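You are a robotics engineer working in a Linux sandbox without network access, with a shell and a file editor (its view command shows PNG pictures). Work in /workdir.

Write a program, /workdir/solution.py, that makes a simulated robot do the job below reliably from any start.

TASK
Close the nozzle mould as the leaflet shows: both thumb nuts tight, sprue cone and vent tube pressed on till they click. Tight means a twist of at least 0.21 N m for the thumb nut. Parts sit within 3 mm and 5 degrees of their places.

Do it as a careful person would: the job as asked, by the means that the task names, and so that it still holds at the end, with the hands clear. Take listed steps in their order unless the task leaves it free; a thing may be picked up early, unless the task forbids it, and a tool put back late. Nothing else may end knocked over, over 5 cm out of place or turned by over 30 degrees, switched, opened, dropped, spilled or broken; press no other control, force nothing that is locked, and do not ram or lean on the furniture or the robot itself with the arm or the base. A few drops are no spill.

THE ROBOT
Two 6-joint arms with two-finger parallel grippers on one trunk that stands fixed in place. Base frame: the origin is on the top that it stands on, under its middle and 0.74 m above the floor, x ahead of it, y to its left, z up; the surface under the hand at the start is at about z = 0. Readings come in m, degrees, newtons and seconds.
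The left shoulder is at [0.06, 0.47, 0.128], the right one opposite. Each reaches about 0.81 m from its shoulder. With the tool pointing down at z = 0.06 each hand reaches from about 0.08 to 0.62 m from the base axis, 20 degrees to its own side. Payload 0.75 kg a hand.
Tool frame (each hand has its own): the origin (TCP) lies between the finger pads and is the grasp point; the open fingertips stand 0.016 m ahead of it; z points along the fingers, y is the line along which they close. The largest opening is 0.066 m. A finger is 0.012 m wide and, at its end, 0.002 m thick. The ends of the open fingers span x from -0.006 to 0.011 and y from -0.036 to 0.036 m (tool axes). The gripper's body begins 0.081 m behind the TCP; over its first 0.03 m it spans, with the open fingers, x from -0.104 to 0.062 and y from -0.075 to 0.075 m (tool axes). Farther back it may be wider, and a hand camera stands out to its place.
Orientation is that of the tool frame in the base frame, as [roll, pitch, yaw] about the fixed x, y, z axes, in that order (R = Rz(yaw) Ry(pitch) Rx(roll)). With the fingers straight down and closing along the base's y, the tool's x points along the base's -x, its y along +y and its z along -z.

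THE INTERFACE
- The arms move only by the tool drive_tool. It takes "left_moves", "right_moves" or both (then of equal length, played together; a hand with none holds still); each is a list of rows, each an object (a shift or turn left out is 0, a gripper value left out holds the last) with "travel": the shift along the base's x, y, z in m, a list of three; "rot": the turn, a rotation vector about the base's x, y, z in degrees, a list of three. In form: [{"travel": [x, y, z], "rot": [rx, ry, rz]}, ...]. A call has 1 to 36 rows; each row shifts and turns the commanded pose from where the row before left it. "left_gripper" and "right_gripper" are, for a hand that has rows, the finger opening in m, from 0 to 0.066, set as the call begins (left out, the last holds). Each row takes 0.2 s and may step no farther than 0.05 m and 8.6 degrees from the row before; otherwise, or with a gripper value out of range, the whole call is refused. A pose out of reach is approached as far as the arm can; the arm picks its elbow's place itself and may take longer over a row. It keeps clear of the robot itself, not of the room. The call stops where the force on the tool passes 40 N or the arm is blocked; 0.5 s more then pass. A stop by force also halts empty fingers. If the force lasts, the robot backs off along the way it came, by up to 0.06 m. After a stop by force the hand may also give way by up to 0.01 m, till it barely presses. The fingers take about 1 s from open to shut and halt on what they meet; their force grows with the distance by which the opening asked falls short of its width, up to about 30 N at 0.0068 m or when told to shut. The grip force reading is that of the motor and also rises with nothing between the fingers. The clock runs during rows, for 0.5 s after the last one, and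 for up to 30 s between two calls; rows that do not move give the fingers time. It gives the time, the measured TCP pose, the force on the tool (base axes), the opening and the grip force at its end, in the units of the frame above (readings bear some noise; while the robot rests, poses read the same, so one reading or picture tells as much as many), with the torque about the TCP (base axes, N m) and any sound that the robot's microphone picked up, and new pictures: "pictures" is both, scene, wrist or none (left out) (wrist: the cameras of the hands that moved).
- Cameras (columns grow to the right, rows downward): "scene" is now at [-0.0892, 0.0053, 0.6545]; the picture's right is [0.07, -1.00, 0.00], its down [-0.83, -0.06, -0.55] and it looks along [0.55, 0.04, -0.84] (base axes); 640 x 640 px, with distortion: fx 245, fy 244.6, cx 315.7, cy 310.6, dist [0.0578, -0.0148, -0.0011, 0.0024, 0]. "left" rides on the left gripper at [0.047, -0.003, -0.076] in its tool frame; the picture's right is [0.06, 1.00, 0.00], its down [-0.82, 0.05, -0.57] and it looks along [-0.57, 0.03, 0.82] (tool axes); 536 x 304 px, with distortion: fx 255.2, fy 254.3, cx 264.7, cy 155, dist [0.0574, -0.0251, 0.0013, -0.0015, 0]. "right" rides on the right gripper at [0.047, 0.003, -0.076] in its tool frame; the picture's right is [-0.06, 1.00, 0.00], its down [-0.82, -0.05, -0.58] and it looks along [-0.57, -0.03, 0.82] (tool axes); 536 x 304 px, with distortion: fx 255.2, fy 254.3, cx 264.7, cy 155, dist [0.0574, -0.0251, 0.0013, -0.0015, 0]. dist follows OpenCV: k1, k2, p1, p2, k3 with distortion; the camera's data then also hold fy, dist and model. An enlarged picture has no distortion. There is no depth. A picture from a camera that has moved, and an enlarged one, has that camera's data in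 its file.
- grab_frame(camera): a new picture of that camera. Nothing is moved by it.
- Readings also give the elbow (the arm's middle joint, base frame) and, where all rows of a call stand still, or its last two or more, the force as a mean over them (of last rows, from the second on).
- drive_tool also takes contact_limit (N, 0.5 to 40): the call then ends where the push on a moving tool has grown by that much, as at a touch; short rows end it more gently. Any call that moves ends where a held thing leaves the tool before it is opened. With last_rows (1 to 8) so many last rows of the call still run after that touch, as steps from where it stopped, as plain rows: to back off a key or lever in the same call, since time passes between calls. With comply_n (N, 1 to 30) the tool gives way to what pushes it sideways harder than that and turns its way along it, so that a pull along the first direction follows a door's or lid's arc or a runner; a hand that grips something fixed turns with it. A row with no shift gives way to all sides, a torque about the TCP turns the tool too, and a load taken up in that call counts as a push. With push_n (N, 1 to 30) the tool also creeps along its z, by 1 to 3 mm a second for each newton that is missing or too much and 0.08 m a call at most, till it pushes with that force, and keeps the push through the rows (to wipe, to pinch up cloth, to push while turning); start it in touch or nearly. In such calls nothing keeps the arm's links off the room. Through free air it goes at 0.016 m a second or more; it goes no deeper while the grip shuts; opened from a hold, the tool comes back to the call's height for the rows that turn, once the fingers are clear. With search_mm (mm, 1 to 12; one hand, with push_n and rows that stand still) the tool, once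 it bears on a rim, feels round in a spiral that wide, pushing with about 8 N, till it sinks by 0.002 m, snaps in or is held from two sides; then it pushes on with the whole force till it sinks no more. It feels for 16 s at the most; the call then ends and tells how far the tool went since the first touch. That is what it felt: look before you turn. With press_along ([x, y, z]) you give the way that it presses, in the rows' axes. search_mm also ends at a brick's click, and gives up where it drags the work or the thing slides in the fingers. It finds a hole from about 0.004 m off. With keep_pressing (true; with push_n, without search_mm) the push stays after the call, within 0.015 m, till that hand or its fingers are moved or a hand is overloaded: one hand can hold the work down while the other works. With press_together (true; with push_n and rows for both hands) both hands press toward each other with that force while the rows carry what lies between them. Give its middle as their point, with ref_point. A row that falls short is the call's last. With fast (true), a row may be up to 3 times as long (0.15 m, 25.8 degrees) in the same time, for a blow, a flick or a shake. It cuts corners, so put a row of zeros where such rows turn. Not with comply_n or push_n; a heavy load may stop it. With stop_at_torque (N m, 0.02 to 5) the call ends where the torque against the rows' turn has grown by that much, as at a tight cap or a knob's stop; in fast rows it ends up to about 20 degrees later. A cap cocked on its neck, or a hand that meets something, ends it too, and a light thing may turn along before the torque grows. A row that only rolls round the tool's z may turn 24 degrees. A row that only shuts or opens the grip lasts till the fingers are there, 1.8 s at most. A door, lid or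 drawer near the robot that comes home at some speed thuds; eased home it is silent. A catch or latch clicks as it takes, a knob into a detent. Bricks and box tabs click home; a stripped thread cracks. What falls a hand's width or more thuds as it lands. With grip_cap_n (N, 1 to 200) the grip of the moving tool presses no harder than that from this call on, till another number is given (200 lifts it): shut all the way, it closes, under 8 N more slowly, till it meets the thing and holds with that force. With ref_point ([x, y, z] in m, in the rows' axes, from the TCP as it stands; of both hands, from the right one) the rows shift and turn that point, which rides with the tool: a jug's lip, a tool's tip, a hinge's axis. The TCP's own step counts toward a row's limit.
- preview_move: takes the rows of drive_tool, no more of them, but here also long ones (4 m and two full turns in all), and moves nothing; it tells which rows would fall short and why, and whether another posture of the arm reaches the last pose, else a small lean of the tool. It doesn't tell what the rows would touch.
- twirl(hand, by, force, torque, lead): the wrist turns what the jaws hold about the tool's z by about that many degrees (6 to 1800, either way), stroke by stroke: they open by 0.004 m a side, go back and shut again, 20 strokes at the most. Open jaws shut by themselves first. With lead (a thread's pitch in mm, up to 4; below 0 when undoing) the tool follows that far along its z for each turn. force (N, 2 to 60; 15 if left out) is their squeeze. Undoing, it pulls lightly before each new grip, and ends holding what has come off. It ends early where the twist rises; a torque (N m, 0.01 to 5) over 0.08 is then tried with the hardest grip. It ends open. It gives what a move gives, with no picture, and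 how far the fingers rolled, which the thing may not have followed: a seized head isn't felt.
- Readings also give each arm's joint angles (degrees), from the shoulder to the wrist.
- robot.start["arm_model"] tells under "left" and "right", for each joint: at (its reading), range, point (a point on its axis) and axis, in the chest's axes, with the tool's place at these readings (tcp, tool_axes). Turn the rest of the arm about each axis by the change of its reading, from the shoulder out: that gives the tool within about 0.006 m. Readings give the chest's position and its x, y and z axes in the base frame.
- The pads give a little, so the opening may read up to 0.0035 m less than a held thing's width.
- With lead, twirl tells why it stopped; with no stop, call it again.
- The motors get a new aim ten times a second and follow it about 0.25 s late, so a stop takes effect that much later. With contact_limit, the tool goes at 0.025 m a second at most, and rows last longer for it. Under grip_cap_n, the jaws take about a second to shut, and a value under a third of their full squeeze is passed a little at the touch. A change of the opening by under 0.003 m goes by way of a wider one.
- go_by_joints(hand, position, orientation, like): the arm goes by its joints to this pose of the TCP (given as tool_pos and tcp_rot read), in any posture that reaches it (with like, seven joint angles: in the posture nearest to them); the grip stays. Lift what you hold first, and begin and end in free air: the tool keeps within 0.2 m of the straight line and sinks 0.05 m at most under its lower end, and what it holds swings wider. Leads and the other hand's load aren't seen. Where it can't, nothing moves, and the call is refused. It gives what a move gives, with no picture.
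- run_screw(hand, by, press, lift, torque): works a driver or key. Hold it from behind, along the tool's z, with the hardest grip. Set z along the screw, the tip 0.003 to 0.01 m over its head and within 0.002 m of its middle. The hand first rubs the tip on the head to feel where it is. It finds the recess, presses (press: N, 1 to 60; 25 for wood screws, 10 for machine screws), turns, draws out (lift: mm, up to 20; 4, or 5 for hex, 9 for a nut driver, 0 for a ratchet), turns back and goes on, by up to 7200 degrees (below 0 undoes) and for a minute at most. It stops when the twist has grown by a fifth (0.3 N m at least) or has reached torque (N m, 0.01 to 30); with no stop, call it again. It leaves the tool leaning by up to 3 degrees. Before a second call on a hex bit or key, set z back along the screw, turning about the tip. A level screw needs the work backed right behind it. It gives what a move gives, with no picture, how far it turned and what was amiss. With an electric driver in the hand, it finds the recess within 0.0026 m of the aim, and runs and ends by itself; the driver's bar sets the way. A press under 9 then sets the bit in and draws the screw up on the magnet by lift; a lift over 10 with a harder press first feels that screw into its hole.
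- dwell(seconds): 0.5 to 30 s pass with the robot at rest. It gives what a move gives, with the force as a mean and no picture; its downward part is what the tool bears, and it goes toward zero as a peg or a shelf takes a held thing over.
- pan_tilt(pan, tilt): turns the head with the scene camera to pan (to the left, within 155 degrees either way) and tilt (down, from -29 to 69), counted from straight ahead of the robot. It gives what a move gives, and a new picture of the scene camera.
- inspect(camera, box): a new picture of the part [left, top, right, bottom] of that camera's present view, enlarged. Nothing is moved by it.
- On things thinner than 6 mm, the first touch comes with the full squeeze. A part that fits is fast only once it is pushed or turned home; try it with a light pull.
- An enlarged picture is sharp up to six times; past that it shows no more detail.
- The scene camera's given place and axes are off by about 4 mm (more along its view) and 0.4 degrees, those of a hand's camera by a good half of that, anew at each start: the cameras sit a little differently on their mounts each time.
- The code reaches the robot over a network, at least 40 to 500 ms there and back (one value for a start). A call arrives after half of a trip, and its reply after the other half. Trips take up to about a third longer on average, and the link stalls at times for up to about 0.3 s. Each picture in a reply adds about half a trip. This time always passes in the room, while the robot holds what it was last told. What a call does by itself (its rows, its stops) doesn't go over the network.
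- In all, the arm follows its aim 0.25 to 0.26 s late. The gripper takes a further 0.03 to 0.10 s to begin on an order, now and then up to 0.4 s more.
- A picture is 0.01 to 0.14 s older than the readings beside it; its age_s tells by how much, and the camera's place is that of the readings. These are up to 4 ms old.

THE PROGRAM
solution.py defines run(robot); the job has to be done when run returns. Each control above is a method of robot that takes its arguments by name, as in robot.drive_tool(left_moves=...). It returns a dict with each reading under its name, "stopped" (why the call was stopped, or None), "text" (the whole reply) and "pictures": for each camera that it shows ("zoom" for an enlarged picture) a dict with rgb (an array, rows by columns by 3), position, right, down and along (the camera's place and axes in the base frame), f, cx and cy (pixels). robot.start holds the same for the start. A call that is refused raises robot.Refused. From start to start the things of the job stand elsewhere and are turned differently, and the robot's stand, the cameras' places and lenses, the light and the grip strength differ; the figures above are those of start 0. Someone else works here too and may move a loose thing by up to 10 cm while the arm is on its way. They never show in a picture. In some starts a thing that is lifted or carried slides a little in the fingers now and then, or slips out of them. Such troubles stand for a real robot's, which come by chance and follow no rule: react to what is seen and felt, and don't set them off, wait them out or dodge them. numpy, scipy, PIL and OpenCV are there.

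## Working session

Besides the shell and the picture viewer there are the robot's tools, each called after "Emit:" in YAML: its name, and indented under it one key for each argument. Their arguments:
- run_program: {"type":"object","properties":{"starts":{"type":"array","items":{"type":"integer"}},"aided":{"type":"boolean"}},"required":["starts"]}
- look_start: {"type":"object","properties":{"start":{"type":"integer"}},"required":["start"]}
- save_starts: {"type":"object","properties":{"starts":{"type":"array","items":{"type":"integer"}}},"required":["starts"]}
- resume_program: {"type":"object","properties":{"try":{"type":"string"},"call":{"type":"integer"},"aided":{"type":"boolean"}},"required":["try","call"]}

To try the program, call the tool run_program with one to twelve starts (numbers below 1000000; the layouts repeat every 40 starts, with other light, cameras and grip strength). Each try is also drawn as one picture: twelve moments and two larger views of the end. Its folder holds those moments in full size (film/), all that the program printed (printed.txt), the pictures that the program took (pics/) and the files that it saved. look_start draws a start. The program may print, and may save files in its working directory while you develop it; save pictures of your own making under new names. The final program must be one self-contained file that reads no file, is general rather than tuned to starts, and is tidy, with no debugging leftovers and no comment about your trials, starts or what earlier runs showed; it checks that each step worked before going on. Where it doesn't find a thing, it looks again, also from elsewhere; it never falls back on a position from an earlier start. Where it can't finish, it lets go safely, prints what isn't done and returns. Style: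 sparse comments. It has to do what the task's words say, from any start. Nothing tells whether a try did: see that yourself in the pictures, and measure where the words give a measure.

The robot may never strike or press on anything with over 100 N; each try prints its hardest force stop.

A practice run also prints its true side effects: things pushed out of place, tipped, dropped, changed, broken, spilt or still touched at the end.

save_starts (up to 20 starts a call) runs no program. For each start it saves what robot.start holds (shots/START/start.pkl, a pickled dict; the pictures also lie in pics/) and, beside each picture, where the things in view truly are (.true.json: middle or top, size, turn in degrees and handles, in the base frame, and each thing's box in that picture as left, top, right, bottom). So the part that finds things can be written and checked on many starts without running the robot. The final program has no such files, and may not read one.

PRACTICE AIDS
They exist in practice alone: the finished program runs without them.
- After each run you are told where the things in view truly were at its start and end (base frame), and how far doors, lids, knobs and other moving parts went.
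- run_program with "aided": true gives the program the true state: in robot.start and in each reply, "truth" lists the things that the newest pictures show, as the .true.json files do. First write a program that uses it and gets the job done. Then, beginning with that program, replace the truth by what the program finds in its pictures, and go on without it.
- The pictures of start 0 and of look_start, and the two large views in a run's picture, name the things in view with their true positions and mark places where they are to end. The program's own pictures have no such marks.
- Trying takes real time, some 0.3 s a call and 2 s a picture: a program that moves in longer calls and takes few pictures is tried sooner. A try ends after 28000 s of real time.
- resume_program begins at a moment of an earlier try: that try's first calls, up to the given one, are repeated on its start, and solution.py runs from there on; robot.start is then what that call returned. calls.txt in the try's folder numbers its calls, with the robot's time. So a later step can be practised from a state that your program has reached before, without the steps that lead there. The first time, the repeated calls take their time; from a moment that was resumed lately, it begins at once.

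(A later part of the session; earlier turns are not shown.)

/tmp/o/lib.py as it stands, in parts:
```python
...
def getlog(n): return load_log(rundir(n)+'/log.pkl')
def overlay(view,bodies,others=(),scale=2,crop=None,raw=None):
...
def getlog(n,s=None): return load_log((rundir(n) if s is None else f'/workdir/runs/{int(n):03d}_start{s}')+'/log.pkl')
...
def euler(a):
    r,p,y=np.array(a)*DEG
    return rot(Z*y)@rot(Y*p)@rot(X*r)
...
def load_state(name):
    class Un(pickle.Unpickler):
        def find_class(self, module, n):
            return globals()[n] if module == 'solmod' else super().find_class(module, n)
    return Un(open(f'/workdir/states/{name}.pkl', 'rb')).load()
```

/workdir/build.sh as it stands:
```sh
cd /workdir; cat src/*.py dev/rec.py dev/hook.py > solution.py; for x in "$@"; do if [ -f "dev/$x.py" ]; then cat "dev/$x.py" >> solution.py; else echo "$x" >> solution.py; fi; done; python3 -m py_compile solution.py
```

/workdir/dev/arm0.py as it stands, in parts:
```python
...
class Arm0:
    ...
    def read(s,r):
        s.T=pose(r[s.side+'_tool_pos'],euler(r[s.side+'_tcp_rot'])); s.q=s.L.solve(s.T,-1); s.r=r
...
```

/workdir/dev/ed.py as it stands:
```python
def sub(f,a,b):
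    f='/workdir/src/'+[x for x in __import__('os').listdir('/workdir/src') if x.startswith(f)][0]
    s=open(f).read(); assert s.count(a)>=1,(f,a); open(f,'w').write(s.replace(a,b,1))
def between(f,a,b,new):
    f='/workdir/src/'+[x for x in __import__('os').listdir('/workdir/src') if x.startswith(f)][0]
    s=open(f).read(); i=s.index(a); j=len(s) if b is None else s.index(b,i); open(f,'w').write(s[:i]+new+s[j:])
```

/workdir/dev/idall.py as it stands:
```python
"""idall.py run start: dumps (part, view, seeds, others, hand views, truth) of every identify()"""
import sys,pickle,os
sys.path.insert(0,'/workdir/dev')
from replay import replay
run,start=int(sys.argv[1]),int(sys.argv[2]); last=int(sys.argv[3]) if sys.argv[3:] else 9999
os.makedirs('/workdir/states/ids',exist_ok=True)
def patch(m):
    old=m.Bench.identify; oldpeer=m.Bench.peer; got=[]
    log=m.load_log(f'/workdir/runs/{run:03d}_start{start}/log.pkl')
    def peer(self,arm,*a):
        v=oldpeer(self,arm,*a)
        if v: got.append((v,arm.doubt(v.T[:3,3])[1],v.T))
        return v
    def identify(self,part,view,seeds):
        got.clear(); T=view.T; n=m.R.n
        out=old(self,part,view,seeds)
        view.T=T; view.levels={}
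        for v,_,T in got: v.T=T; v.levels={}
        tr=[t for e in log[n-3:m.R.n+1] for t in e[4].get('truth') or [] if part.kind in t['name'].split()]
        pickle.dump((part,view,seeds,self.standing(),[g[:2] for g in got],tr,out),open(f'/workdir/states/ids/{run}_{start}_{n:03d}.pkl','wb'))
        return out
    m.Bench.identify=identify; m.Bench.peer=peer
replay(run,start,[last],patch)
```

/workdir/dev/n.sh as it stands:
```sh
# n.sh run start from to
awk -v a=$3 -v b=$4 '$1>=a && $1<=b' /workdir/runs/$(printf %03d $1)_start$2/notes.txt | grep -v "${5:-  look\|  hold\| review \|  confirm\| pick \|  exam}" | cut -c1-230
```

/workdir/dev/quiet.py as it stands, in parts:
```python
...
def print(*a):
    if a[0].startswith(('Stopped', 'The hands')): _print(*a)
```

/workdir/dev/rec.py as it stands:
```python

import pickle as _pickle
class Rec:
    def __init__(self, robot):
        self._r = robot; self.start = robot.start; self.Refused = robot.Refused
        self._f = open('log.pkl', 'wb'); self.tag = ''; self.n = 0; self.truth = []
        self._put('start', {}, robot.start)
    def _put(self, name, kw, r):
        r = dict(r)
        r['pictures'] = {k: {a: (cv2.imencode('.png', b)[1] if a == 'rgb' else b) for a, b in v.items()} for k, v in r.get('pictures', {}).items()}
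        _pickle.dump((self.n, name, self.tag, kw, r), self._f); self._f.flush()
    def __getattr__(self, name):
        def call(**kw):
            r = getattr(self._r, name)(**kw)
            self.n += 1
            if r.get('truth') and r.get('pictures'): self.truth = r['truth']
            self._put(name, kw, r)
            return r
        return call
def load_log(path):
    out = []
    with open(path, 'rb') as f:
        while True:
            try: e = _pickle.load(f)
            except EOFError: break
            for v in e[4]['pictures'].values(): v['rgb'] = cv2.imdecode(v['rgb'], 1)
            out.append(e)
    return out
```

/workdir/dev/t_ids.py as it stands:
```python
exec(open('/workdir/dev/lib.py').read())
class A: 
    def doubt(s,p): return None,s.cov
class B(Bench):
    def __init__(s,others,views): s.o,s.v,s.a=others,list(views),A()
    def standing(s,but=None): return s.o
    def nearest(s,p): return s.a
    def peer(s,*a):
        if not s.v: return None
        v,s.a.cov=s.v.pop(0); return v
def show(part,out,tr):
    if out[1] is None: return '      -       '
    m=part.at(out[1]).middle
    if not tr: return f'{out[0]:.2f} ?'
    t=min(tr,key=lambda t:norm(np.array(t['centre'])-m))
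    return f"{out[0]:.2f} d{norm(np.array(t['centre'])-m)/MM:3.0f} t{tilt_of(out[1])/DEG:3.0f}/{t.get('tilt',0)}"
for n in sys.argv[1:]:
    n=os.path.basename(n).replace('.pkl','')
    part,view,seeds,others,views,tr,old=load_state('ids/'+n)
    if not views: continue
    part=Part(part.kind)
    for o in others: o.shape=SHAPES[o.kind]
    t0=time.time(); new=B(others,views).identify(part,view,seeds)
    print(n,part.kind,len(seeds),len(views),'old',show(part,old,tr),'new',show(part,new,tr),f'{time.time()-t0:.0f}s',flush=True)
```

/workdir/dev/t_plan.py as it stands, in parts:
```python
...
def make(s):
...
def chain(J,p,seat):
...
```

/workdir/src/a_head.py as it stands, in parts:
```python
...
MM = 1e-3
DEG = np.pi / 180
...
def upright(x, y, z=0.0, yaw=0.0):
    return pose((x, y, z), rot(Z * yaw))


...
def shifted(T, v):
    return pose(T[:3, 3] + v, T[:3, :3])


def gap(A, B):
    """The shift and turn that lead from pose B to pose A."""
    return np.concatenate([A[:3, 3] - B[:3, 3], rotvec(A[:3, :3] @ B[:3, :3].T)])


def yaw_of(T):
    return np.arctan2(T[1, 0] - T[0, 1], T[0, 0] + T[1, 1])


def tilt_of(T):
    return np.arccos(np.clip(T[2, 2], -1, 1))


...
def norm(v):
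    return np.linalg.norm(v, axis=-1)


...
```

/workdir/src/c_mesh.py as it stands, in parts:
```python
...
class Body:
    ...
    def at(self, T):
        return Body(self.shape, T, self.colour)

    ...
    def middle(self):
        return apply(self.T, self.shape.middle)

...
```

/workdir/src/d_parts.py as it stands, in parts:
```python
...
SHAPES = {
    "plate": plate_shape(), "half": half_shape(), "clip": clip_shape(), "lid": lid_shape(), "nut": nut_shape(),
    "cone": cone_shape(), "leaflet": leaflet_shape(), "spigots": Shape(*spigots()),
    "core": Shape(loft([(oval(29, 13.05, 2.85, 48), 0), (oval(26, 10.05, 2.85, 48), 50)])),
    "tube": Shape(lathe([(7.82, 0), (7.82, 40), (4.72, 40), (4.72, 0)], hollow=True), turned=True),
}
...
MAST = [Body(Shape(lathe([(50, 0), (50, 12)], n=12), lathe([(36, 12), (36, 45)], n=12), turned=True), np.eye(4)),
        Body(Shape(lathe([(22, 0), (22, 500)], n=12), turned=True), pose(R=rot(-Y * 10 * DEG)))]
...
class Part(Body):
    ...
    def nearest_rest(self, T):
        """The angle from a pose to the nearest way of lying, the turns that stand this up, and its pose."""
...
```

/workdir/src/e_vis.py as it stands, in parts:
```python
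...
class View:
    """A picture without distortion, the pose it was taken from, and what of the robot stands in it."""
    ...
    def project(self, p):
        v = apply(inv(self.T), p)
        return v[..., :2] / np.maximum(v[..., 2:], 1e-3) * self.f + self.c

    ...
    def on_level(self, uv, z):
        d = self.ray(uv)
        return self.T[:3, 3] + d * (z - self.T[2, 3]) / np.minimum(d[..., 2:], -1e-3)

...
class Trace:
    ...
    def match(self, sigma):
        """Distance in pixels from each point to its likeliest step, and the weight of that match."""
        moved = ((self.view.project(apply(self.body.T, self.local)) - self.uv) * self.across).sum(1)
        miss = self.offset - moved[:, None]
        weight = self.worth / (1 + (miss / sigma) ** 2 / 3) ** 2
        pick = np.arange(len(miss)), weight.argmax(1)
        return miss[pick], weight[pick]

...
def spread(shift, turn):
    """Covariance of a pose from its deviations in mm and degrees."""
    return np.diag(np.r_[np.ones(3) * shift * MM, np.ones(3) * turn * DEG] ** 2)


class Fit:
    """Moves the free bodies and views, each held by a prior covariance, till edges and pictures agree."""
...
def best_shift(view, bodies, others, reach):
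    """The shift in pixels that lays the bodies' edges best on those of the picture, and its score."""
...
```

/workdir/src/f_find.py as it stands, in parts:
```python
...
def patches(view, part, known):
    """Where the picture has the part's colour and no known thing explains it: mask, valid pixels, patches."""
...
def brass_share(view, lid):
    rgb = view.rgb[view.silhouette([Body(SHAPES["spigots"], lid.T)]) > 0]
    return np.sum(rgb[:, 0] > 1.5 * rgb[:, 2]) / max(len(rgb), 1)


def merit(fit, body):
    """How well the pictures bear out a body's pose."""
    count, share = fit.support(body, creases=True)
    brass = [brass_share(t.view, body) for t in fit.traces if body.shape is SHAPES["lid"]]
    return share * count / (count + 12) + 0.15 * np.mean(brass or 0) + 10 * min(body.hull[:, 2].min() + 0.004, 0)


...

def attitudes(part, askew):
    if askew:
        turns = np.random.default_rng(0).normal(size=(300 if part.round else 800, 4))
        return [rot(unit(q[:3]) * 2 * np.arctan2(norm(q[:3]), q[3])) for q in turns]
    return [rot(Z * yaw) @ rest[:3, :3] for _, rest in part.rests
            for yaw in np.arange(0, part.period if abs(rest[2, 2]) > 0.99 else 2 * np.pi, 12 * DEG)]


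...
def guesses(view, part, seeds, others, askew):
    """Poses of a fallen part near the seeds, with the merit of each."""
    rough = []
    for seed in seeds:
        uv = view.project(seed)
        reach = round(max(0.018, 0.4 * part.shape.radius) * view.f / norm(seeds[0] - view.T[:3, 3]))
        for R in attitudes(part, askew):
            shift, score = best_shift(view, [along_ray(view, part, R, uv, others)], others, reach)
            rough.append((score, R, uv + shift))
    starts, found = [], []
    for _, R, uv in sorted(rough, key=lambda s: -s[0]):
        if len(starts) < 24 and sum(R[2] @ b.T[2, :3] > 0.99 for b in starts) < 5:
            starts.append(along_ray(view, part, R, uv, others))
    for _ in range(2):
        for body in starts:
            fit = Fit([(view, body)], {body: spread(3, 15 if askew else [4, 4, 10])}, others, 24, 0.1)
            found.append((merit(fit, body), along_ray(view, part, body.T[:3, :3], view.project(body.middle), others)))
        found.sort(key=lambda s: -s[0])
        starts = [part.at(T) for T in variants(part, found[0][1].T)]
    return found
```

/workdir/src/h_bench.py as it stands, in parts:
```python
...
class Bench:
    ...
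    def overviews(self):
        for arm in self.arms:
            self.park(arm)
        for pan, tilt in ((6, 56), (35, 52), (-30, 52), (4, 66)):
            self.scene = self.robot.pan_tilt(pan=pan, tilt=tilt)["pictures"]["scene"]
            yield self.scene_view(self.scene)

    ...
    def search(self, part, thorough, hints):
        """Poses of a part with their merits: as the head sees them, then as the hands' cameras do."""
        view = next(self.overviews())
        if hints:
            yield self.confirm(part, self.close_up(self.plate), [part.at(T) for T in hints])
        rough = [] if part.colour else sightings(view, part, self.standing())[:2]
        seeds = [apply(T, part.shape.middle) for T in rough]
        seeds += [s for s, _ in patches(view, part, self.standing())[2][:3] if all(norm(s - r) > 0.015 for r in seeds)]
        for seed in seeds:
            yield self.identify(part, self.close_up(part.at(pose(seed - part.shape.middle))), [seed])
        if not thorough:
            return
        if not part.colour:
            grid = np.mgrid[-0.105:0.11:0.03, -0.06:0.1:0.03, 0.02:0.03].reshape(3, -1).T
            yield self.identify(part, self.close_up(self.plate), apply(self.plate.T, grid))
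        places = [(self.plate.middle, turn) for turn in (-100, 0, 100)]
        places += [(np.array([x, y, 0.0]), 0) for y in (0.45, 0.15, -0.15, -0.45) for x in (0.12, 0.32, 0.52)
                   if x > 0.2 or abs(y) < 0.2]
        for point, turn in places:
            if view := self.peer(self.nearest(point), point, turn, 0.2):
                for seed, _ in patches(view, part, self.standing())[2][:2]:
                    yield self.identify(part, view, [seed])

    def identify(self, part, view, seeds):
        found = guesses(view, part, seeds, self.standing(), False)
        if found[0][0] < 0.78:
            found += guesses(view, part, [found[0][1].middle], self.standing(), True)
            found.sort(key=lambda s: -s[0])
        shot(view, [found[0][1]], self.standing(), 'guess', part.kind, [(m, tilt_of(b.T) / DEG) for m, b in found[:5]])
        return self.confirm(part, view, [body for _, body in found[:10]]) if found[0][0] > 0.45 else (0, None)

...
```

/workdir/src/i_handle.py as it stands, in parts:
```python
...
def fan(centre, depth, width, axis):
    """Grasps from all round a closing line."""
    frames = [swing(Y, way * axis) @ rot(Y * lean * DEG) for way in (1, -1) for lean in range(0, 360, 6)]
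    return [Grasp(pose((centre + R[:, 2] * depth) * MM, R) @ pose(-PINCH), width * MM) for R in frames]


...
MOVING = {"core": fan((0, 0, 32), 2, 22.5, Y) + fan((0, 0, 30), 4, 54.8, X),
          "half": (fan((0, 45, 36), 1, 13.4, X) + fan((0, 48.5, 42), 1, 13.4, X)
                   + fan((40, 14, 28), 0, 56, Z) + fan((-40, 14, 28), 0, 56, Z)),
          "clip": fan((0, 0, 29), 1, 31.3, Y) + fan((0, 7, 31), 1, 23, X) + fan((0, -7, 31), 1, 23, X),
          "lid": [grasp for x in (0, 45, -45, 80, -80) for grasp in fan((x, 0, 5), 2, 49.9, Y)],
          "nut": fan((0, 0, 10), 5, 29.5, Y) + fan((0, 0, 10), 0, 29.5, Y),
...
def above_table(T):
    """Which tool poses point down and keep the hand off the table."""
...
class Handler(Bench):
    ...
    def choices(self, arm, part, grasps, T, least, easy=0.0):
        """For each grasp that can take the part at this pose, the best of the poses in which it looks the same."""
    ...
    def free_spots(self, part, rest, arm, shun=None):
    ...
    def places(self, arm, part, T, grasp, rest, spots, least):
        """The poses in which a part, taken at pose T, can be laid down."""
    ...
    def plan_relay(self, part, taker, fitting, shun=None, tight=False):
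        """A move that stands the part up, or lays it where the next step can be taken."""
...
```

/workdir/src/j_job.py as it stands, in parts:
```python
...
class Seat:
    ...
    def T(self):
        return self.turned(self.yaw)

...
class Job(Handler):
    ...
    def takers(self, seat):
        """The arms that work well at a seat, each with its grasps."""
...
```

```bash
sort /tmp/ids.txt | cut -c1-120
```

```text
27_80_169 lid 1 2 old 0.92 d  3 t180/180 new 0.92 d  3 t180/180 9s
27_81_058 core 1 2 old 0.94 d  7 t  0/0 new 0.94 d  6 t  0/0 5s
27_81_184 clip 1 2 old 0.91 d  6 t  0/0 new 0.91 d  6 t  0/0 7s
27_81_238 lid 1 2 old 0.57 d 33 t158/23 new 0.58 d 56 t158/23 38s
27_81_245 lid 1 2 old 0.55 d 24 t158/23 new 0.56 d 26 t158/23 34s
27_81_250 lid 1 2 old 0.37 d585 t  0/23 new 0.40 d582 t180/23 12s
27_81_255 lid 48 2 old 0.54 d 43 t 22/23 new 0.59 d167 t153/23 184s
27_81_261 lid 1 2 old 0.51 d685 t180/23 new 0.54 d686 t154/23 11s
27_81_269 lid 1 2 old 0.97 d  5 t 23/23 new 0.98 d  5 t 23/23 21s
27_82_070 half 1 2 old 0.92 d  3 t  0/0 new 0.92 d  3 t  0/0 10s
27_82_120 half 1 2 old 0.92 d  4 t  0/0 new 0.92 d  4 t  0/0 12s
27_82_239 lid 1 2 old 0.91 d  4 t  0/0 new 0.92 d  4 t  0/0 14s
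27_83_083 half 1 2 old 0.91 d  3 t 90/90 new 0.91 d  3 t 90/90 12s
27_83_243 lid 1 2 old 0.98 d  4 t  0/0 new 0.99 d  4 t  0/0 9s
27_83_512 cone 1 2 old 0.85 d  4 t180/180 new 0.85 d  4 t180/180 6s
27_84_065 half 1 2 old 0.86 d  8 t 90/90 new 0.87 d  8 t 90/90 11s
27_84_231 lid 1 2 old 0.60 d 30 t161/25 new 0.64 d  7 t 22/25 36s
27_84_238 lid 48 2 old 0.67 d150 t144/25 new 0.73 d148 t139/25 180s
27_84_246 lid 1 2 old 0.49 d 60 t164/25 new 0.57 d 60 t 23/25 31s
27_84_254 lid 1 2 old 0.46 d561 t180/25 new 0.55 d552 t170/25 10s
27_84_262 lid 1 2 old 0.45 d101 t116/25 new 0.55 d124 t 90/25 35s
27_84_268 lid 1 2 old 0.59 d 44 t158/25 new 0.58 d 60 t 26/25 32s
27_84_272 lid 1 2 old 0.72 d 31 t160/25 new 0.74 d 28 t157/25 22s
27_85_118 clip 1 2 old 0.92 d  7 t 90/90 new 0.92 d  7 t 90/90 6s
27_85_156 clip 1 1 old 0.82 d  6 t 90/90 new 0.86 d  7 t 90/90 9s
27_86_178 lid 1 2 old 0.64 d 30 t  3/0 new 0.99 d  3 t  0/0 15s
27_86_184 lid 1 2 old 0.92 d 15 t180/0 new 0.98 d  2 t  1/0 44s
27_87_057 half 1 2 old 0.96 d  6 t  0/0 new 0.96 d  6 t  0/0 9s
27_87_171 lid 1 2 old 1.01 d  9 t  0/0 new 1.01 d  9 t  0/0 9s
27_87_462 tube 1 2 old 0.85 d  4 t 90/90 new 0.85 d  4 t 90/90 4s
27_88_099 half 1 2 old 0.94 d  5 t  0/0 new 0.94 d  5 t  0/0 9s
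27_88_222 lid 1 2 old 0.99 d  5 t  0/0 new 1.00 d  5 t  0/0 7s
27_88_503 tube 1 2 old 0.92 d  4 t  0/180 new 0.92 d  4 t  0/180 4s
27_89_065 half 1 2 old 0.92 d 10 t  0/0 new 0.92 d 10 t  0/0 11s
27_89_215 lid 1 2 old 0.63 d 50 t175/0 new 0.98 d  9 t  0/0 14s
27_89_222 lid 1 2 old 0.63 d 43 t176/0 new 0.97 d  9 t  0/0 40s
27_89_228 lid 1 2 old 0.72 d 30 t177/0 new 0.97 d  9 t  1/0 39s
27_90_158 lid 1 2 old 0.38 d498 t 91/27 new 0.38 d498 t 91/27 20s
27_90_166 lid 1 2 old 0.42 d476 t129/27 new 0.43 d477 t130/27 19s
27_90_171 lid 48 2 old 0.43 d105 t178/27 new 0.43 d105 t178/27 178s
27_90_177 lid 1 2 old 0.38 d574 t146/27 new 0.40 d568 t145/27 11s
27_91_085 half 1 2 old 0.85 d  6 t 90/90 new 0.86 d  6 t 90/90 9s
27_91_211 lid 1 2 old 0.98 d  8 t  8/8 new 0.98 d  8 t  8/8 11s
```

```bash
cd /workdir && python3 - <<'EOF'
exec(open('dev/ed.py').read())
sub('f', '''def attitudes(part, askew):
    if askew:''', '''def attitudes(part, askew):
    if askew and part.kind == "lid":
        return [euler(angles) for angles in product((-25, 0, 25), range(-40, 41, 10), range(0, 180, 6))]
    if askew:''')
sub('f', '''    brass = [brass_share(t.view, body) for t''', '''    brass = [brass_share(t.view, body) - 0.7 for t''')
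between('h', '''        seeds += [s for s, _ in patches''', '''        for seed in seeds:''', '''        # the lid's spigots have the colour of the nuts
        for like in [Part("nut")] * (part is self.lid) + [part]:
            for seed, _ in patches(view, like, self.standing())[2][:3]:
                seeds += [seed] * all(norm(seed - other) > 0.015 for other in seeds)
''')
sub('h', '''        if not part.colour:
            grid =''', '''        if part.kind == "cone":
            grid =''')
EOF
cat > /tmp/b.py <<'EOF'
exec(open('/workdir/dev/lib.py').read())
for n in '27_81_238 27_84_231 27_86_178 27_89_215 27_90_158 27_91_211 27_82_239'.split():
    part,view,seeds,others,views,tr,old=load_state('ids/'+n)
    for o in others: o.shape=SHAPES[o.kind]
    r,s,c=map(int,n.split('_')); e=[e for e in getlog(r,s) if e[0]<c and e[1]=='pan_tilt'][-1]
    wide=View(e[4]['pictures']['scene'],screens=MAST)
    found=patches(wide,Part('nut'),others)[2]
    print(n,[(x[0].round(3).tolist(),int(x[1][4])) for x in found],[t['centre'] for t in e[4]['truth'] if 'lid' in t['name']], 'lid patches',[(x[0].round(3).tolist()) for x in patches(wide,Part('lid'),others)[2]])
EOF
python3 /tmp/b.py;  export OMP_NUM_THREADS=1 OPENBLAS_NUM_THREADS=1; echo 27_81_238 27_81_245 27_81_269 27_84_231 27_84_246 27_84_268 27_84_272 27_86_178 27_89_215 27_80_169 | xargs -P2 -n5 python3 dev/t_ids.py | sort
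```

```text
27_81_238 [([0.384, 0.069, 0.008], 18), ([0.476, 0.16, 0.008], 16), ([0.454, 0.138, 0.008], 10)] [[0.424, 0.136, 0.047]] lid patches [[0.454, 0.143, 0.01], [0.703, 0.614, 0.01]]
27_84_231 [([0.359, 0.137, 0.008], 20), ([0.426, 0.281, 0.008], 13), ([0.361, 0.18, 0.008], 10)] [[0.39, 0.256, 0.049]] lid patches [[0.417, 0.251, 0.01], [0.69, 0.679, 0.01]]
27_86_178 [([0.35, 0.15, 0.008], 14)] [[0.279, 0.107, 0.106]] lid patches [[0.654, 0.655, 0.01], [0.356, 0.2, 0.01], [0.365, 0.047, 0.01]]
27_89_215 [([0.348, 0.151, 0.008], 12), ([0.41, 0.211, 0.008], 9)] [[0.359, 0.171, 0.08]] lid patches [[0.415, 0.245, 0.01], [0.673, 0.678, 0.01], [0.411, 0.109, 0.01]]
27_90_158 [([0.449, 0.244, 0.008], 25), ([0.357, 0.149, 0.008], 17), ([0.379, 0.183, 0.008], 9)] [[0.412, 0.224, 0.051]] lid patches [[0.439, 0.238, 0.01], [0.68, 0.685, 0.01]]
27_91_211 [([0.396, 0.273, 0.008], 12), ([0.363, 0.175, 0.008], 12)] [[0.383, 0.256, 0.024]] lid patches [[0.392, 0.279, 0.01], [0.686, 0.677, 0.01]]
27_82_239 [([0.261, 0.175, 0.008], 30), ([0.321, 0.216, 0.008], 18)] [[0.319, 0.198, 0.01]] lid patches [[0.32, 0.199, 0.01], [0.734, -0.389, 0.01], [0.595, 0.684, 0.01]]
27_80_169 lid 1 2 old 0.92 d  3 t180/180 new 0.81 d  3 t180/180 8s
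27_81_238 lid 1 2 old 0.57 d 33 t158/23 new 0.47 d 56 t158/23 36s
27_81_245 lid 1 2 old 0.55 d 24 t158/23 new 0.88 d  5 t 23/23 29s
27_81_269 lid 1 2 old 0.97 d  5 t 23/23 new 0.88 d  5 t 23/23 24s
27_84_231 lid 1 2 old 0.60 d 30 t161/25 new 0.86 d  9 t 25/25 31s
27_84_246 lid 1 2 old 0.49 d 60 t164/25 new 0.55 d 42 t156/25 25s
27_84_268 lid 1 2 old 0.59 d 44 t158/25 new 0.85 d  9 t 25/25 32s
27_84_272 lid 1 2 old 0.72 d 31 t160/25 new 0.66 d 23 t159/25 21s
27_86_178 lid 1 2 old 0.64 d 30 t  3/0 new 0.88 d  3 t  0/0 13s
27_89_215 lid 1 2 old 0.63 d 50 t175/0 new 0.88 d  9 t  0/0 38s
```

```bash
cd /workdir && python3 - <<'EOF'
exec(open('dev/ed.py').read())
between('h', '''        # the lid's spigots have''', '''        for seed in seeds:''', '''        seeds += [s for s, _ in patches(view, part, self.standing())[2][:3] if all(norm(s - r) > 0.015 for r in seeds)]
''')
EOF
cat > /tmp/c.py <<'EOF'
exec(open('/workdir/dev/t_plan.py').read())
for s in (0,3,7,12,22,31):
    J=make(s)
    for seat in J.seats[:5]:
        p=min((p for p in J.things if p.kind==seat.kind and not p.seat and p.T is not None),key=lambda p:p.T[1,3]); p.T=seat.T; p.seat=seat
    p=J.lid; p.T=upright(*p.T[:2,3],0,yaw_of(p.T))@p.rests[-1][1]
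    t0=time.time()
    try: print(s,chain(J,p,J.seats[5]),time.time()-t0)
    except Trouble: print(s,'fail',tilt_of(p.T)/DEG,time.time()-t0)
EOF
export OMP_NUM_THREADS=1 OPENBLAS_NUM_THREADS=1; python3 /tmp/c.py & ls states/ids/20_* | head -60 | timeout 550 xargs python3 dev/t_ids.py > /tmp/ids.txt; wait; sort /tmp/ids.txt
```

```text
0 l0/0>l0/0>l0/0>l0/0>l0/0>l0/0>l0/0>LOOP 0.8219702243804932
3 l0/0>l0/0>l0/0>l0/0>l0/0>l0/0>l0/0>LOOP 0.5648980140686035
7 l0/0>l0/0>l0/0>l0/0>l0/0>l0/0>l0/0>LOOP 0.7049605846405029
12 l0/0>l0/0>l0/0>l0/0>l0/0>l0/0>l0/0>LOOP 0.7547273635864258
22 l0/0>l0/0>l0/0>l0/0>l0/0>l0/0>l0/0>LOOP 0.9080810546875
31 l0/0>l0/0>l0/0>l0/0>l0/0>l0/0>l0/0>LOOP 0.7365226745605469Traceback (most recent call last):
  File "/workdir/dev/t_ids.py", line 24, in <module>
    print(n,part.kind,len(seeds),len(views),'old',show(part,old,tr),'new',show(part,new,tr),f'{time.time()-t0:.0f}s',flush=True)
                                                  ~~~~^^^^^^^^^^^^^
  File "/workdir/dev/t_ids.py", line 12, in show
    if out[1] is None: return '      -       '
       ~~~^^^
TypeError: 'bool' object is not subscriptable
```

```bash
cd /workdir && sed -i "s/    if out\[1\] is None: return/    if isinstance(out,bool) or out[1] is None: return/" dev/t_ids.py; cat > /tmp/c2.py <<'EOF'
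exec(open('/workdir/dev/t_plan.py').read())
J=make(0)
for seat in J.seats[:5]:
    p=min((p for p in J.things if p.kind==seat.kind and not p.seat and p.T is not None),key=lambda p:p.T[1,3]); p.T=seat.T; p.seat=seat
p=J.lid; p.T=upright(*p.T[:2,3],0,yaw_of(p.T))@p.rests[-1][1]
print([(n,r[2,:3].round(2)) for n,r in p.rests], p.nearest_rest(p.T)[:2])
rest=p.rests[1][1]
gs=[g for g in MOVING['lid'] if above_table(rest@g.T) and abs((rest@g.T)[2,1])<0.1]
print(len(gs))
for g in gs:
    for T,_ in J.choices(J.left,p,[g],p.T,0.008):
        sp=J.free_spots(p,rest,J.left)
        print(g.pinch,180-tilt_of(T@g.T)/DEG,len(sp),len(list(J.places(J.left,p,T,g,rest,sp[:5],0.008))))
print(J.plan_relay(p,*J.takers(J.seats[5])[0])[-1])
EOF
python3 /tmp/c2.py | head -30
```

```text
[(0, array([0., 0., 1.])), (1, array([-1.,  0.,  0.])), (1, array([1., 0., 0.])), (2, array([ 0.,  0., -1.]))] (np.float64(0.0), 2)
186
[0.   0.   0.01] 54.0 143 110
[0.   0.   0.01] 48.0 143 94
[0.   0.   0.01] 42.0 143 78
[0.   0.   0.01] 36.0 143 70
[0.05 0.   0.01] 36.0 143 85
[0.05 0.   0.01] 42.0 143 86
[0.05 0.   0.01] 48.0 143 99
[0.05 0.   0.01] 42.0 143 94
[0.05 0.   0.01] 36.0 143 74
[-0.04  0.    0.01] 42.0 143 73
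[-0.04  0.    0.01] 36.0 143 68
[0.08 0.   0.01] 36.0 143 80
[0.08 0.   0.01] 48.0 143 88
[[-0.1   0.99  0.    0.34]
 [ 0.99  0.1   0.    0.34]
 [ 0.    0.   -1.    0.02]
 [ 0.    0.    0.    1.  ]]
```

```bash
cd /workdir && python3 - <<'EOF'
exec(open('dev/ed.py').read())
sub('i', '''"lid": [grasp for x in (0, 45, -45, 80, -80) for grasp in fan((x, 0, 5), 2, 49.9, Y)],''',
'''"lid": [grasp for x in (0, 45, -45, 80, -80) for grasp in fan((x, 0, 6), 1.7, 49.9, Y)],''')
EOF
export OMP_NUM_THREADS=1 OPENBLAS_NUM_THREADS=1; timeout 500 python3 /tmp/c.py & ls states/ids/20_* | head -60 | timeout 520 xargs python3 dev/t_ids.py > /tmp/ids.txt; wait; sort /tmp/ids.txt | sed 's/old *- *//'
```

```text
0 l54/36>l54/36> 0.18455028533935547
3 l54/36>l54/36> 0.17809247970581055
7 l54/36>l54/36> 0.1600964069366455
12 l54/36>l54/36> 0.15917539596557617
22 l48/42>l54/36> 0.20708489418029785
31 l36/54>l60/30> 0.5523331165313721
20_11_050 core 1 2 new 0.94 d  3 t 93/94 13s
20_11_194 lid 1 2 new 0.94 d  4 t  9/9 12s
20_11_213 lid 1 2 new 0.95 d  4 t 10/9 42s
20_11_230 lid 1 2 new       -        14s
20_13_043 core 1 2 new 0.94 d  3 t 93/94 17s
20_13_225 lid 48 2 new 0.89 d  3 t  7/7 174s
20_13_300 nut 1 2 new 0.81 d  2 t  0/0 9s
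20_17_189 lid 1 2 new 0.89 d  6 t  0/0 9s
20_17_214 lid 1 2 new 0.94 d  5 t  0/0 23s
20_17_304 nut 1 2 new 0.83 d  8 t 90/90 9s
20_17_561 tube 1 2 new 0.88 d  8 t 90/90 3s
20_19_034 core 1 2 new 0.90 d 10 t  0/0 16s
20_19_132 clip 1 2 new 0.88 d 12 t 90/90 18s
20_19_148 cone 1 2 new 0.89 d 11 t 72/73 11s
20_19_245 lid 1 2 new 0.90 d  9 t  0/0 8s
20_20_106 clip 1 2 new 0.92 d  5 t 90/90 6s
20_20_122 cone 1 2 new 0.90 d  4 t  0/0 14s
20_20_201 lid 1 2 new 0.72 d  8 t 20/0 9s
20_20_215 cone 1 2 new 0.91 d  4 t  0/0 14s
20_21_044 core 1 2 new 0.90 d  8 t 93/94 15s
20_21_249 nut 1 2 new 0.84 d  5 t  0/0 5s
20_21_449 cone 1 2 new       -        6s
20_21_455 cone 1 2 new 0.86 d  9 t 72/73 13s
20_22_044 core 1 2 new 0.92 d  2 t 93/94 16s
20_22_278 nut 1 2 new 0.85 d  2 t  0/0 4s
20_22_523 cone 1 2 new 0.91 d  4 t180/180 11s
```

```bash
cd /workdir && sh dev/n.sh 20 20 195 210 review | grep -E "guess|CONFIRM" | cut -c1-220; cat > /tmp/d.py <<'EOF'
import sys; n=sys.argv[1]; sys.argv=sys.argv[:1]
exec(open('/workdir/dev/t_ids.py').read())
part,view,seeds,others,views,tr,old=load_state('ids/'+n)
part=Part(part.kind)
for o in others: o.shape=SHAPES[o.kind]
def note(*a): print(*map(_fmt,a))
new=B(others,views).identify(part,view,seeds)
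b=part.at(new[1]); vs={view:spread(4,0.3),**dict(views)}
Fit([(v,b) for v in vs],{**vs,b:spread(.1,.1)},others,20,0.1)
grid([overlay(v,[b],others,1) for v in vs],'/tmp/m.png',3)
EOF
python3 /tmp/d.py 20_20_201
```

```text
201   guess lid [[1.0 0.14] [0.89 0.13] [0.88 0.16] [0.87 178.9] [0.86 178.7]]
206 CONFIRM lid [[0.97 0.10] [0.84 0.17] [0.83 0.12] [0.83 179.9]] [487.8 379.6 7.9] off rest 0.10 -2.1 [TRUE [1.2 6.4 2.1] 0]
  guess lid [[0.96 0.09] [0.87 0.18] [0.77 178.8] [0.75 178.6] [0.75 0.64]]
  confirm0 0.72
  confirm1 0.72
  confirm2 0.72
CONFIRM lid [[0.72 19.9] [0.71 19.9] [0.71 3.3] [0.71 19.8]] [484.3 381.1 13.5] off rest 19.9 -4.6 None
```

View /tmp/m.png

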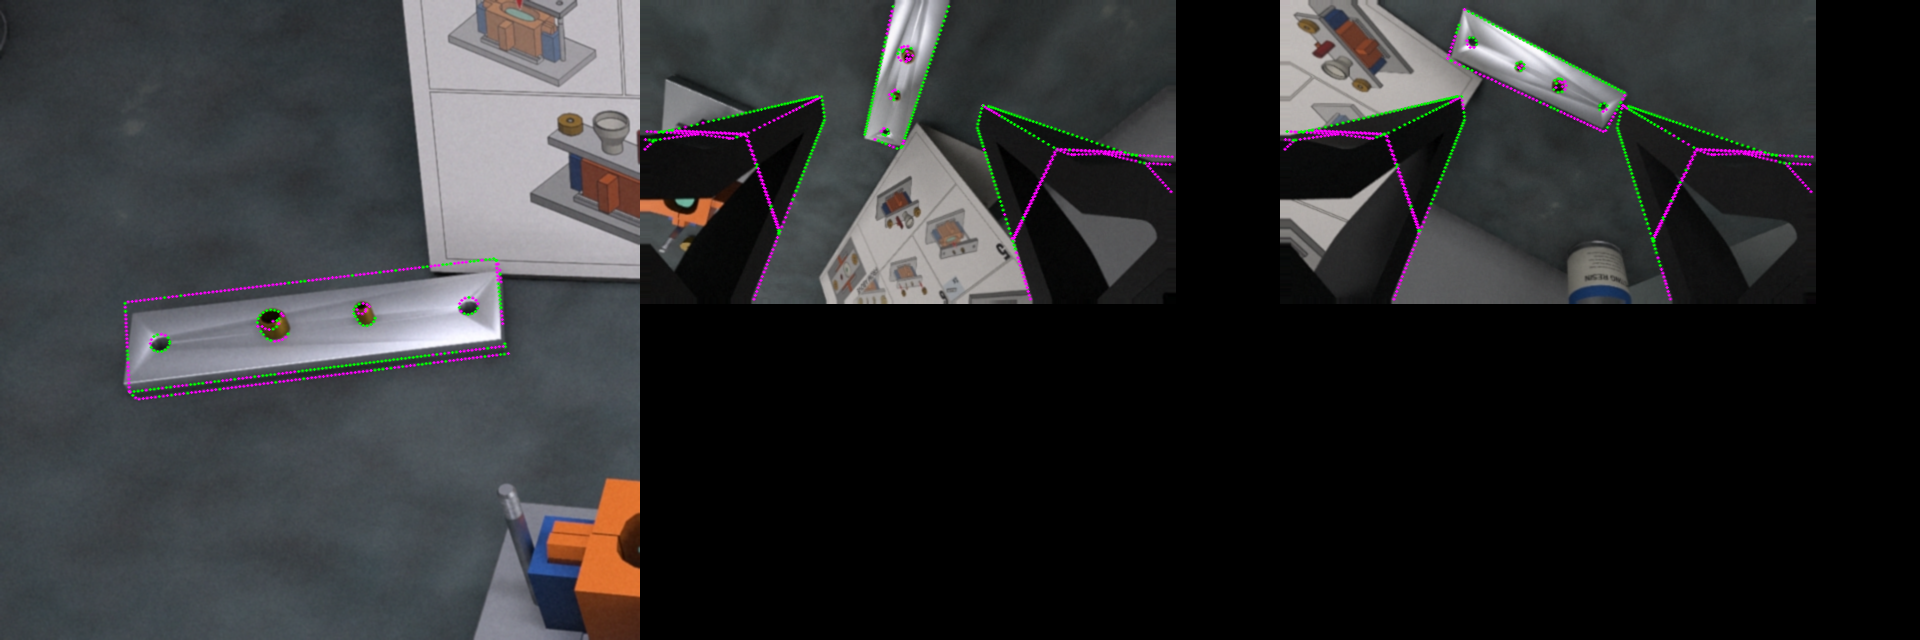

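```bash
cd /workdir && cat > /tmp/d2.py <<'EOF'
import sys; n=sys.argv[1]; sys.argv=sys.argv[:1]
exec(open('/workdir/dev/t_ids.py').read())
part,view,seeds,others,views,tr,old=load_state('ids/'+n)
part=Part(part.kind)
for o in others: o.shape=SHAPES[o.kind]
g=guesses(view,part,seeds,others,False)[0][1]
print(g.middle,tr[0]['centre'])
vs={view:spread(4,0.3),**dict(views)}; before={v:v.T for v in vs}
for k,second in enumerate(list(vs)):
    b=part.at(g.T)
    s=best_shift(second,[b],others,20)
    uv=second.project(b.middle)+s[0]
    shift=second.on_level(uv,b.middle[2])-b.middle
    b.T,view.T=shifted(b.T,shift),shifted(view.T,shift)
    f=Fit([(v,b) for v in vs],{**vs,b:spread(6,8)},others,20,0.1)
    print(k,s,shift/MM,merit(f,b),tilt_of(b.T)/DEG,[(np.abs(t.match(1.0)[0])<1).mean().round(2) for t in f.traces],[gap(v.T,before[v])/U for v in vs])
    for v in vs: v.T=before[v]
    for reach in (8,):
        b=part.at(g.T); b.T,view.T=shifted(b.T,shift),shifted(view.T,shift)
        f=Fit([(v,b) for v in vs],{**vs,b:spread(6,8)},others,reach,0.1); print('   reach',reach,merit(f,b))
        for v in vs: v.T=before[v]
EOF
python3 /tmp/d2.py 20_20_201
```

```text
[0.4871 0.3798 0.0101] [0.489, 0.386, 0.01]
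0 (array([ 1.4286, -0.    ]), np.float64(9.145360584827122)) [ 0.0764 -0.7369  0.    ] 0.5181832476584929 16.91421931810251 [np.float64(0.61), np.float64(0.91), np.float64(0.96)] [array([-5.2963, -2.7224,  1.1937, -0.0746,  0.3156,  0.0305]), array([ 0.2042,  0.0298,  0.2291,  0.0006, -0.0341, -0.048 ]), array([ 0.039 ,  0.0834,  0.0246, -0.0244, -0.0273,  0.0995])]
   reach 8 0.41914282862976
1 (array([-0., -0.]), np.float64(8.32976935101216)) [-0.  0.  0.] 0.5054108645711093 16.78964978575506 [np.float64(0.6), np.float64(0.91), np.float64(0.96)] [array([-5.3973, -2.0396,  0.8817, -0.0614,  0.3432, -0.0049]), array([ 0.1601,  0.0784,  0.2553, -0.0167, -0.0576, -0.0558]), array([-0.0035,  0.1869, -0.0143, -0.0004, -0.0087,  0.1257])]
   reach 8 0.4834727163438517
2 (array([1.4286, 1.4286]), np.float64(10.777836345229025)) [0.1456 2.1865 0.    ] 0.6740016570982956 19.17103505923169 [np.float64(0.73), np.float64(0.92)] [array([-1.1473,  0.3214, -0.2656, -0.1429,  0.1278, -0.0136]), array([ 0.,  0.,  0.,  0.,  0., -0.]), array([-0.0547,  0.2011, -0.0756,  0.0803,  0.0046, -0.0513])]
   reach 8 0.4479438331490538
```

```bash
cd /workdir && cat >> /tmp/d2.py <<'EOF'
print([np.sqrt(np.diag(c))/U for c in vs.values()],[np.linalg.eigvalsh(c).min() for c in vs.values()])
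print(g.T, np.linalg.det(g.T[:3,:3]))
for v in vs:
    b=part.at(g.T); f=Fit([(v,b)],{b:spread(6,8)},others,20,0.1); print(merit(f,b),gap(b.T,g.T)/U)
grid([overlay(v,[g],others,1) for v in vs],'/tmp/m.png',3)
EOF
python3 /tmp/d2.py 20_20_201 | tail -9
```

```text
   reach 8 0.4479438331490538
[array([4. , 4. , 4. , 0.3, 0.3, 0.3]), array([1.5492, 1.4508, 1.2847, 0.2648, 0.2719, 0.2611]), array([1.5141, 1.5098, 1.3343, 0.3742, 0.376 , 0.3768])] [np.float64(1.6e-05), np.float64(3.1542372438929286e-07), np.float64(1.6698537623826506e-06)]
[[ 0.2638  0.9646 -0.0016  0.4871]
 [-0.9646  0.2638  0.0004  0.3798]
 [ 0.0008  0.0014  1.      0.0001]
 [ 0.      0.      0.      1.    ]] 0.9999999999999996
0.8749929216678968 [ 1.779   1.1254 -1.9769  0.092  -0.0069 -0.0122]
0.7047302325581395 [ 0.6809  0.2676  0.0234  0.0457 -0.7925 -0.2338]
0.5346645070632785 [ 0.7545  2.2676 -3.5768  1.5757 -1.0393  0.3959]
```

View /tmp/m.png

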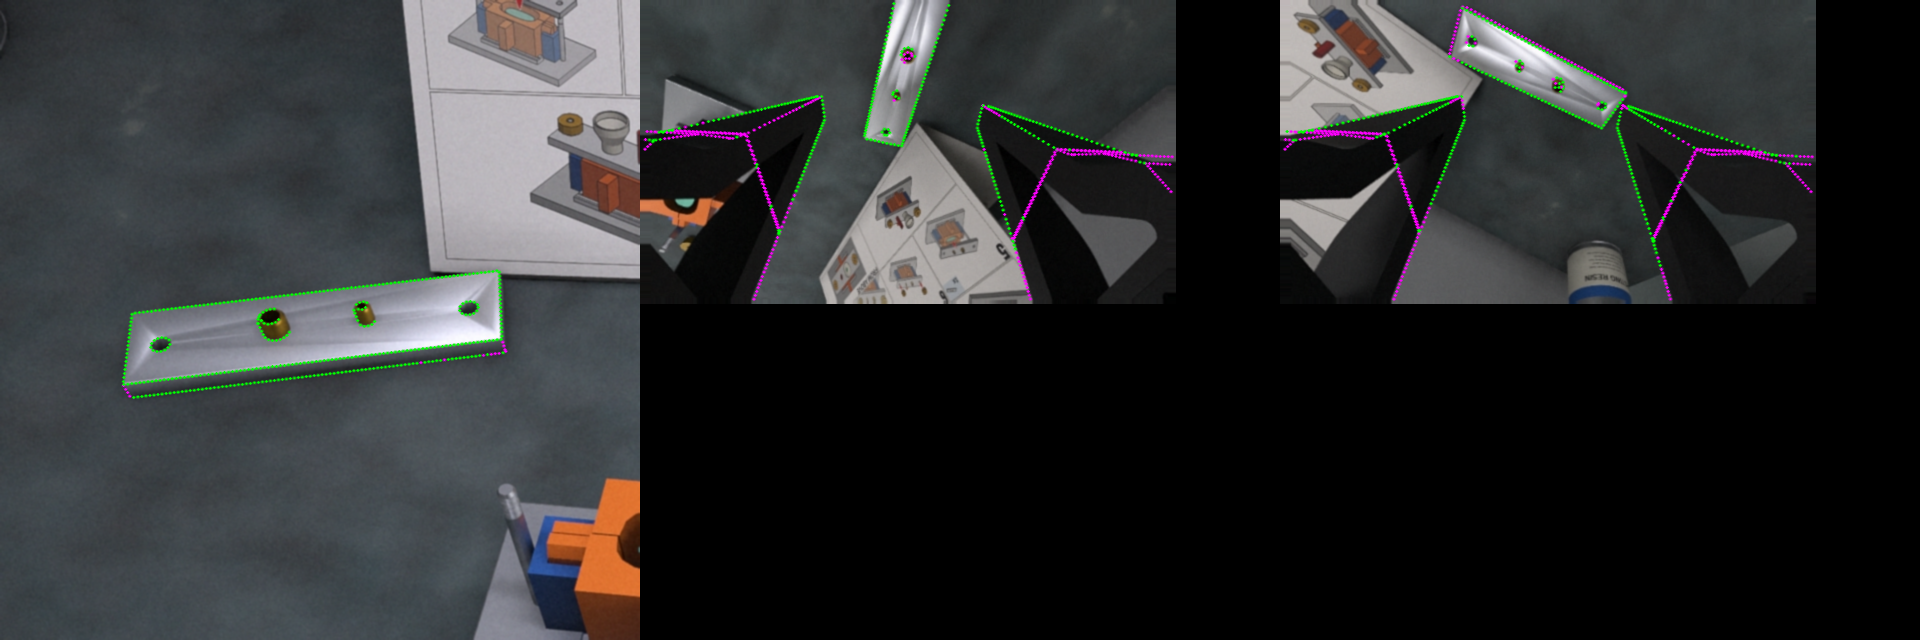

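```bash
cd /workdir && sed -i 's/^    part=Part(part.kind)/    others=[o for o in others if o is not part]; part=Part(part.kind)/' dev/t_ids.py; export OMP_NUM_THREADS=1 OPENBLAS_NUM_THREADS=1; (echo 20_20_201; ls states/ids/20_2[3-9]* states/ids/20_3* | awk -F_ '{c[$2]++; if (c[$2]<=4) print}') | timeout 500 xargs -P2 -n4 python3 dev/t_ids.py | sort | sed 's/old *- *//'; python3 final.py; sh build.sh drop quiet "DROPS=1" "DROP_KINDS='core half clip nut cone tube'" "DROP_ALSO='lid'" "DROP_SEED=5"
```

```text
20_20_201 lid 1 2 new 0.86 d  6 t  0/0 9s
20_23_102 half 1 2 new 0.92 d 10 t 90/90 12s
20_23_224 lid 1 2 new 0.90 d 10 t 11/12 14s
20_23_472 cone 1 2 new 0.59 d 49 t108/0 10s
20_24_062 half 1 2 new 0.93 d  4 t 90/90 11s
20_24_097 half 1 2 new 0.90 d  4 t 90/90 11s
20_24_115 cone 1 2 new 0.92 d  6 t 72/73 6s
20_25_162 clip 1 2 new 0.89 d  6 t 90/90 17s
20_25_304 nut 1 2 new 0.79 d  5 t180/180 5s
20_25_500 cone 1 2 new 0.91 d  6 t 72/73 7s
20_31_118 clip 1 2 new 0.93 d  1 t  0/0 6s
20_31_146 clip 1 2 new 0.92 d  1 t 90/90 6s
20_31_180 clip 1 2 new 0.77 d  2 t 90/90 6s
20_31_376 nut 1 2 new 0.82 d  2 t  5/5 8s
1905 lines; long: []
attributes never read set()
undefined set() globals unused {'_'}
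```

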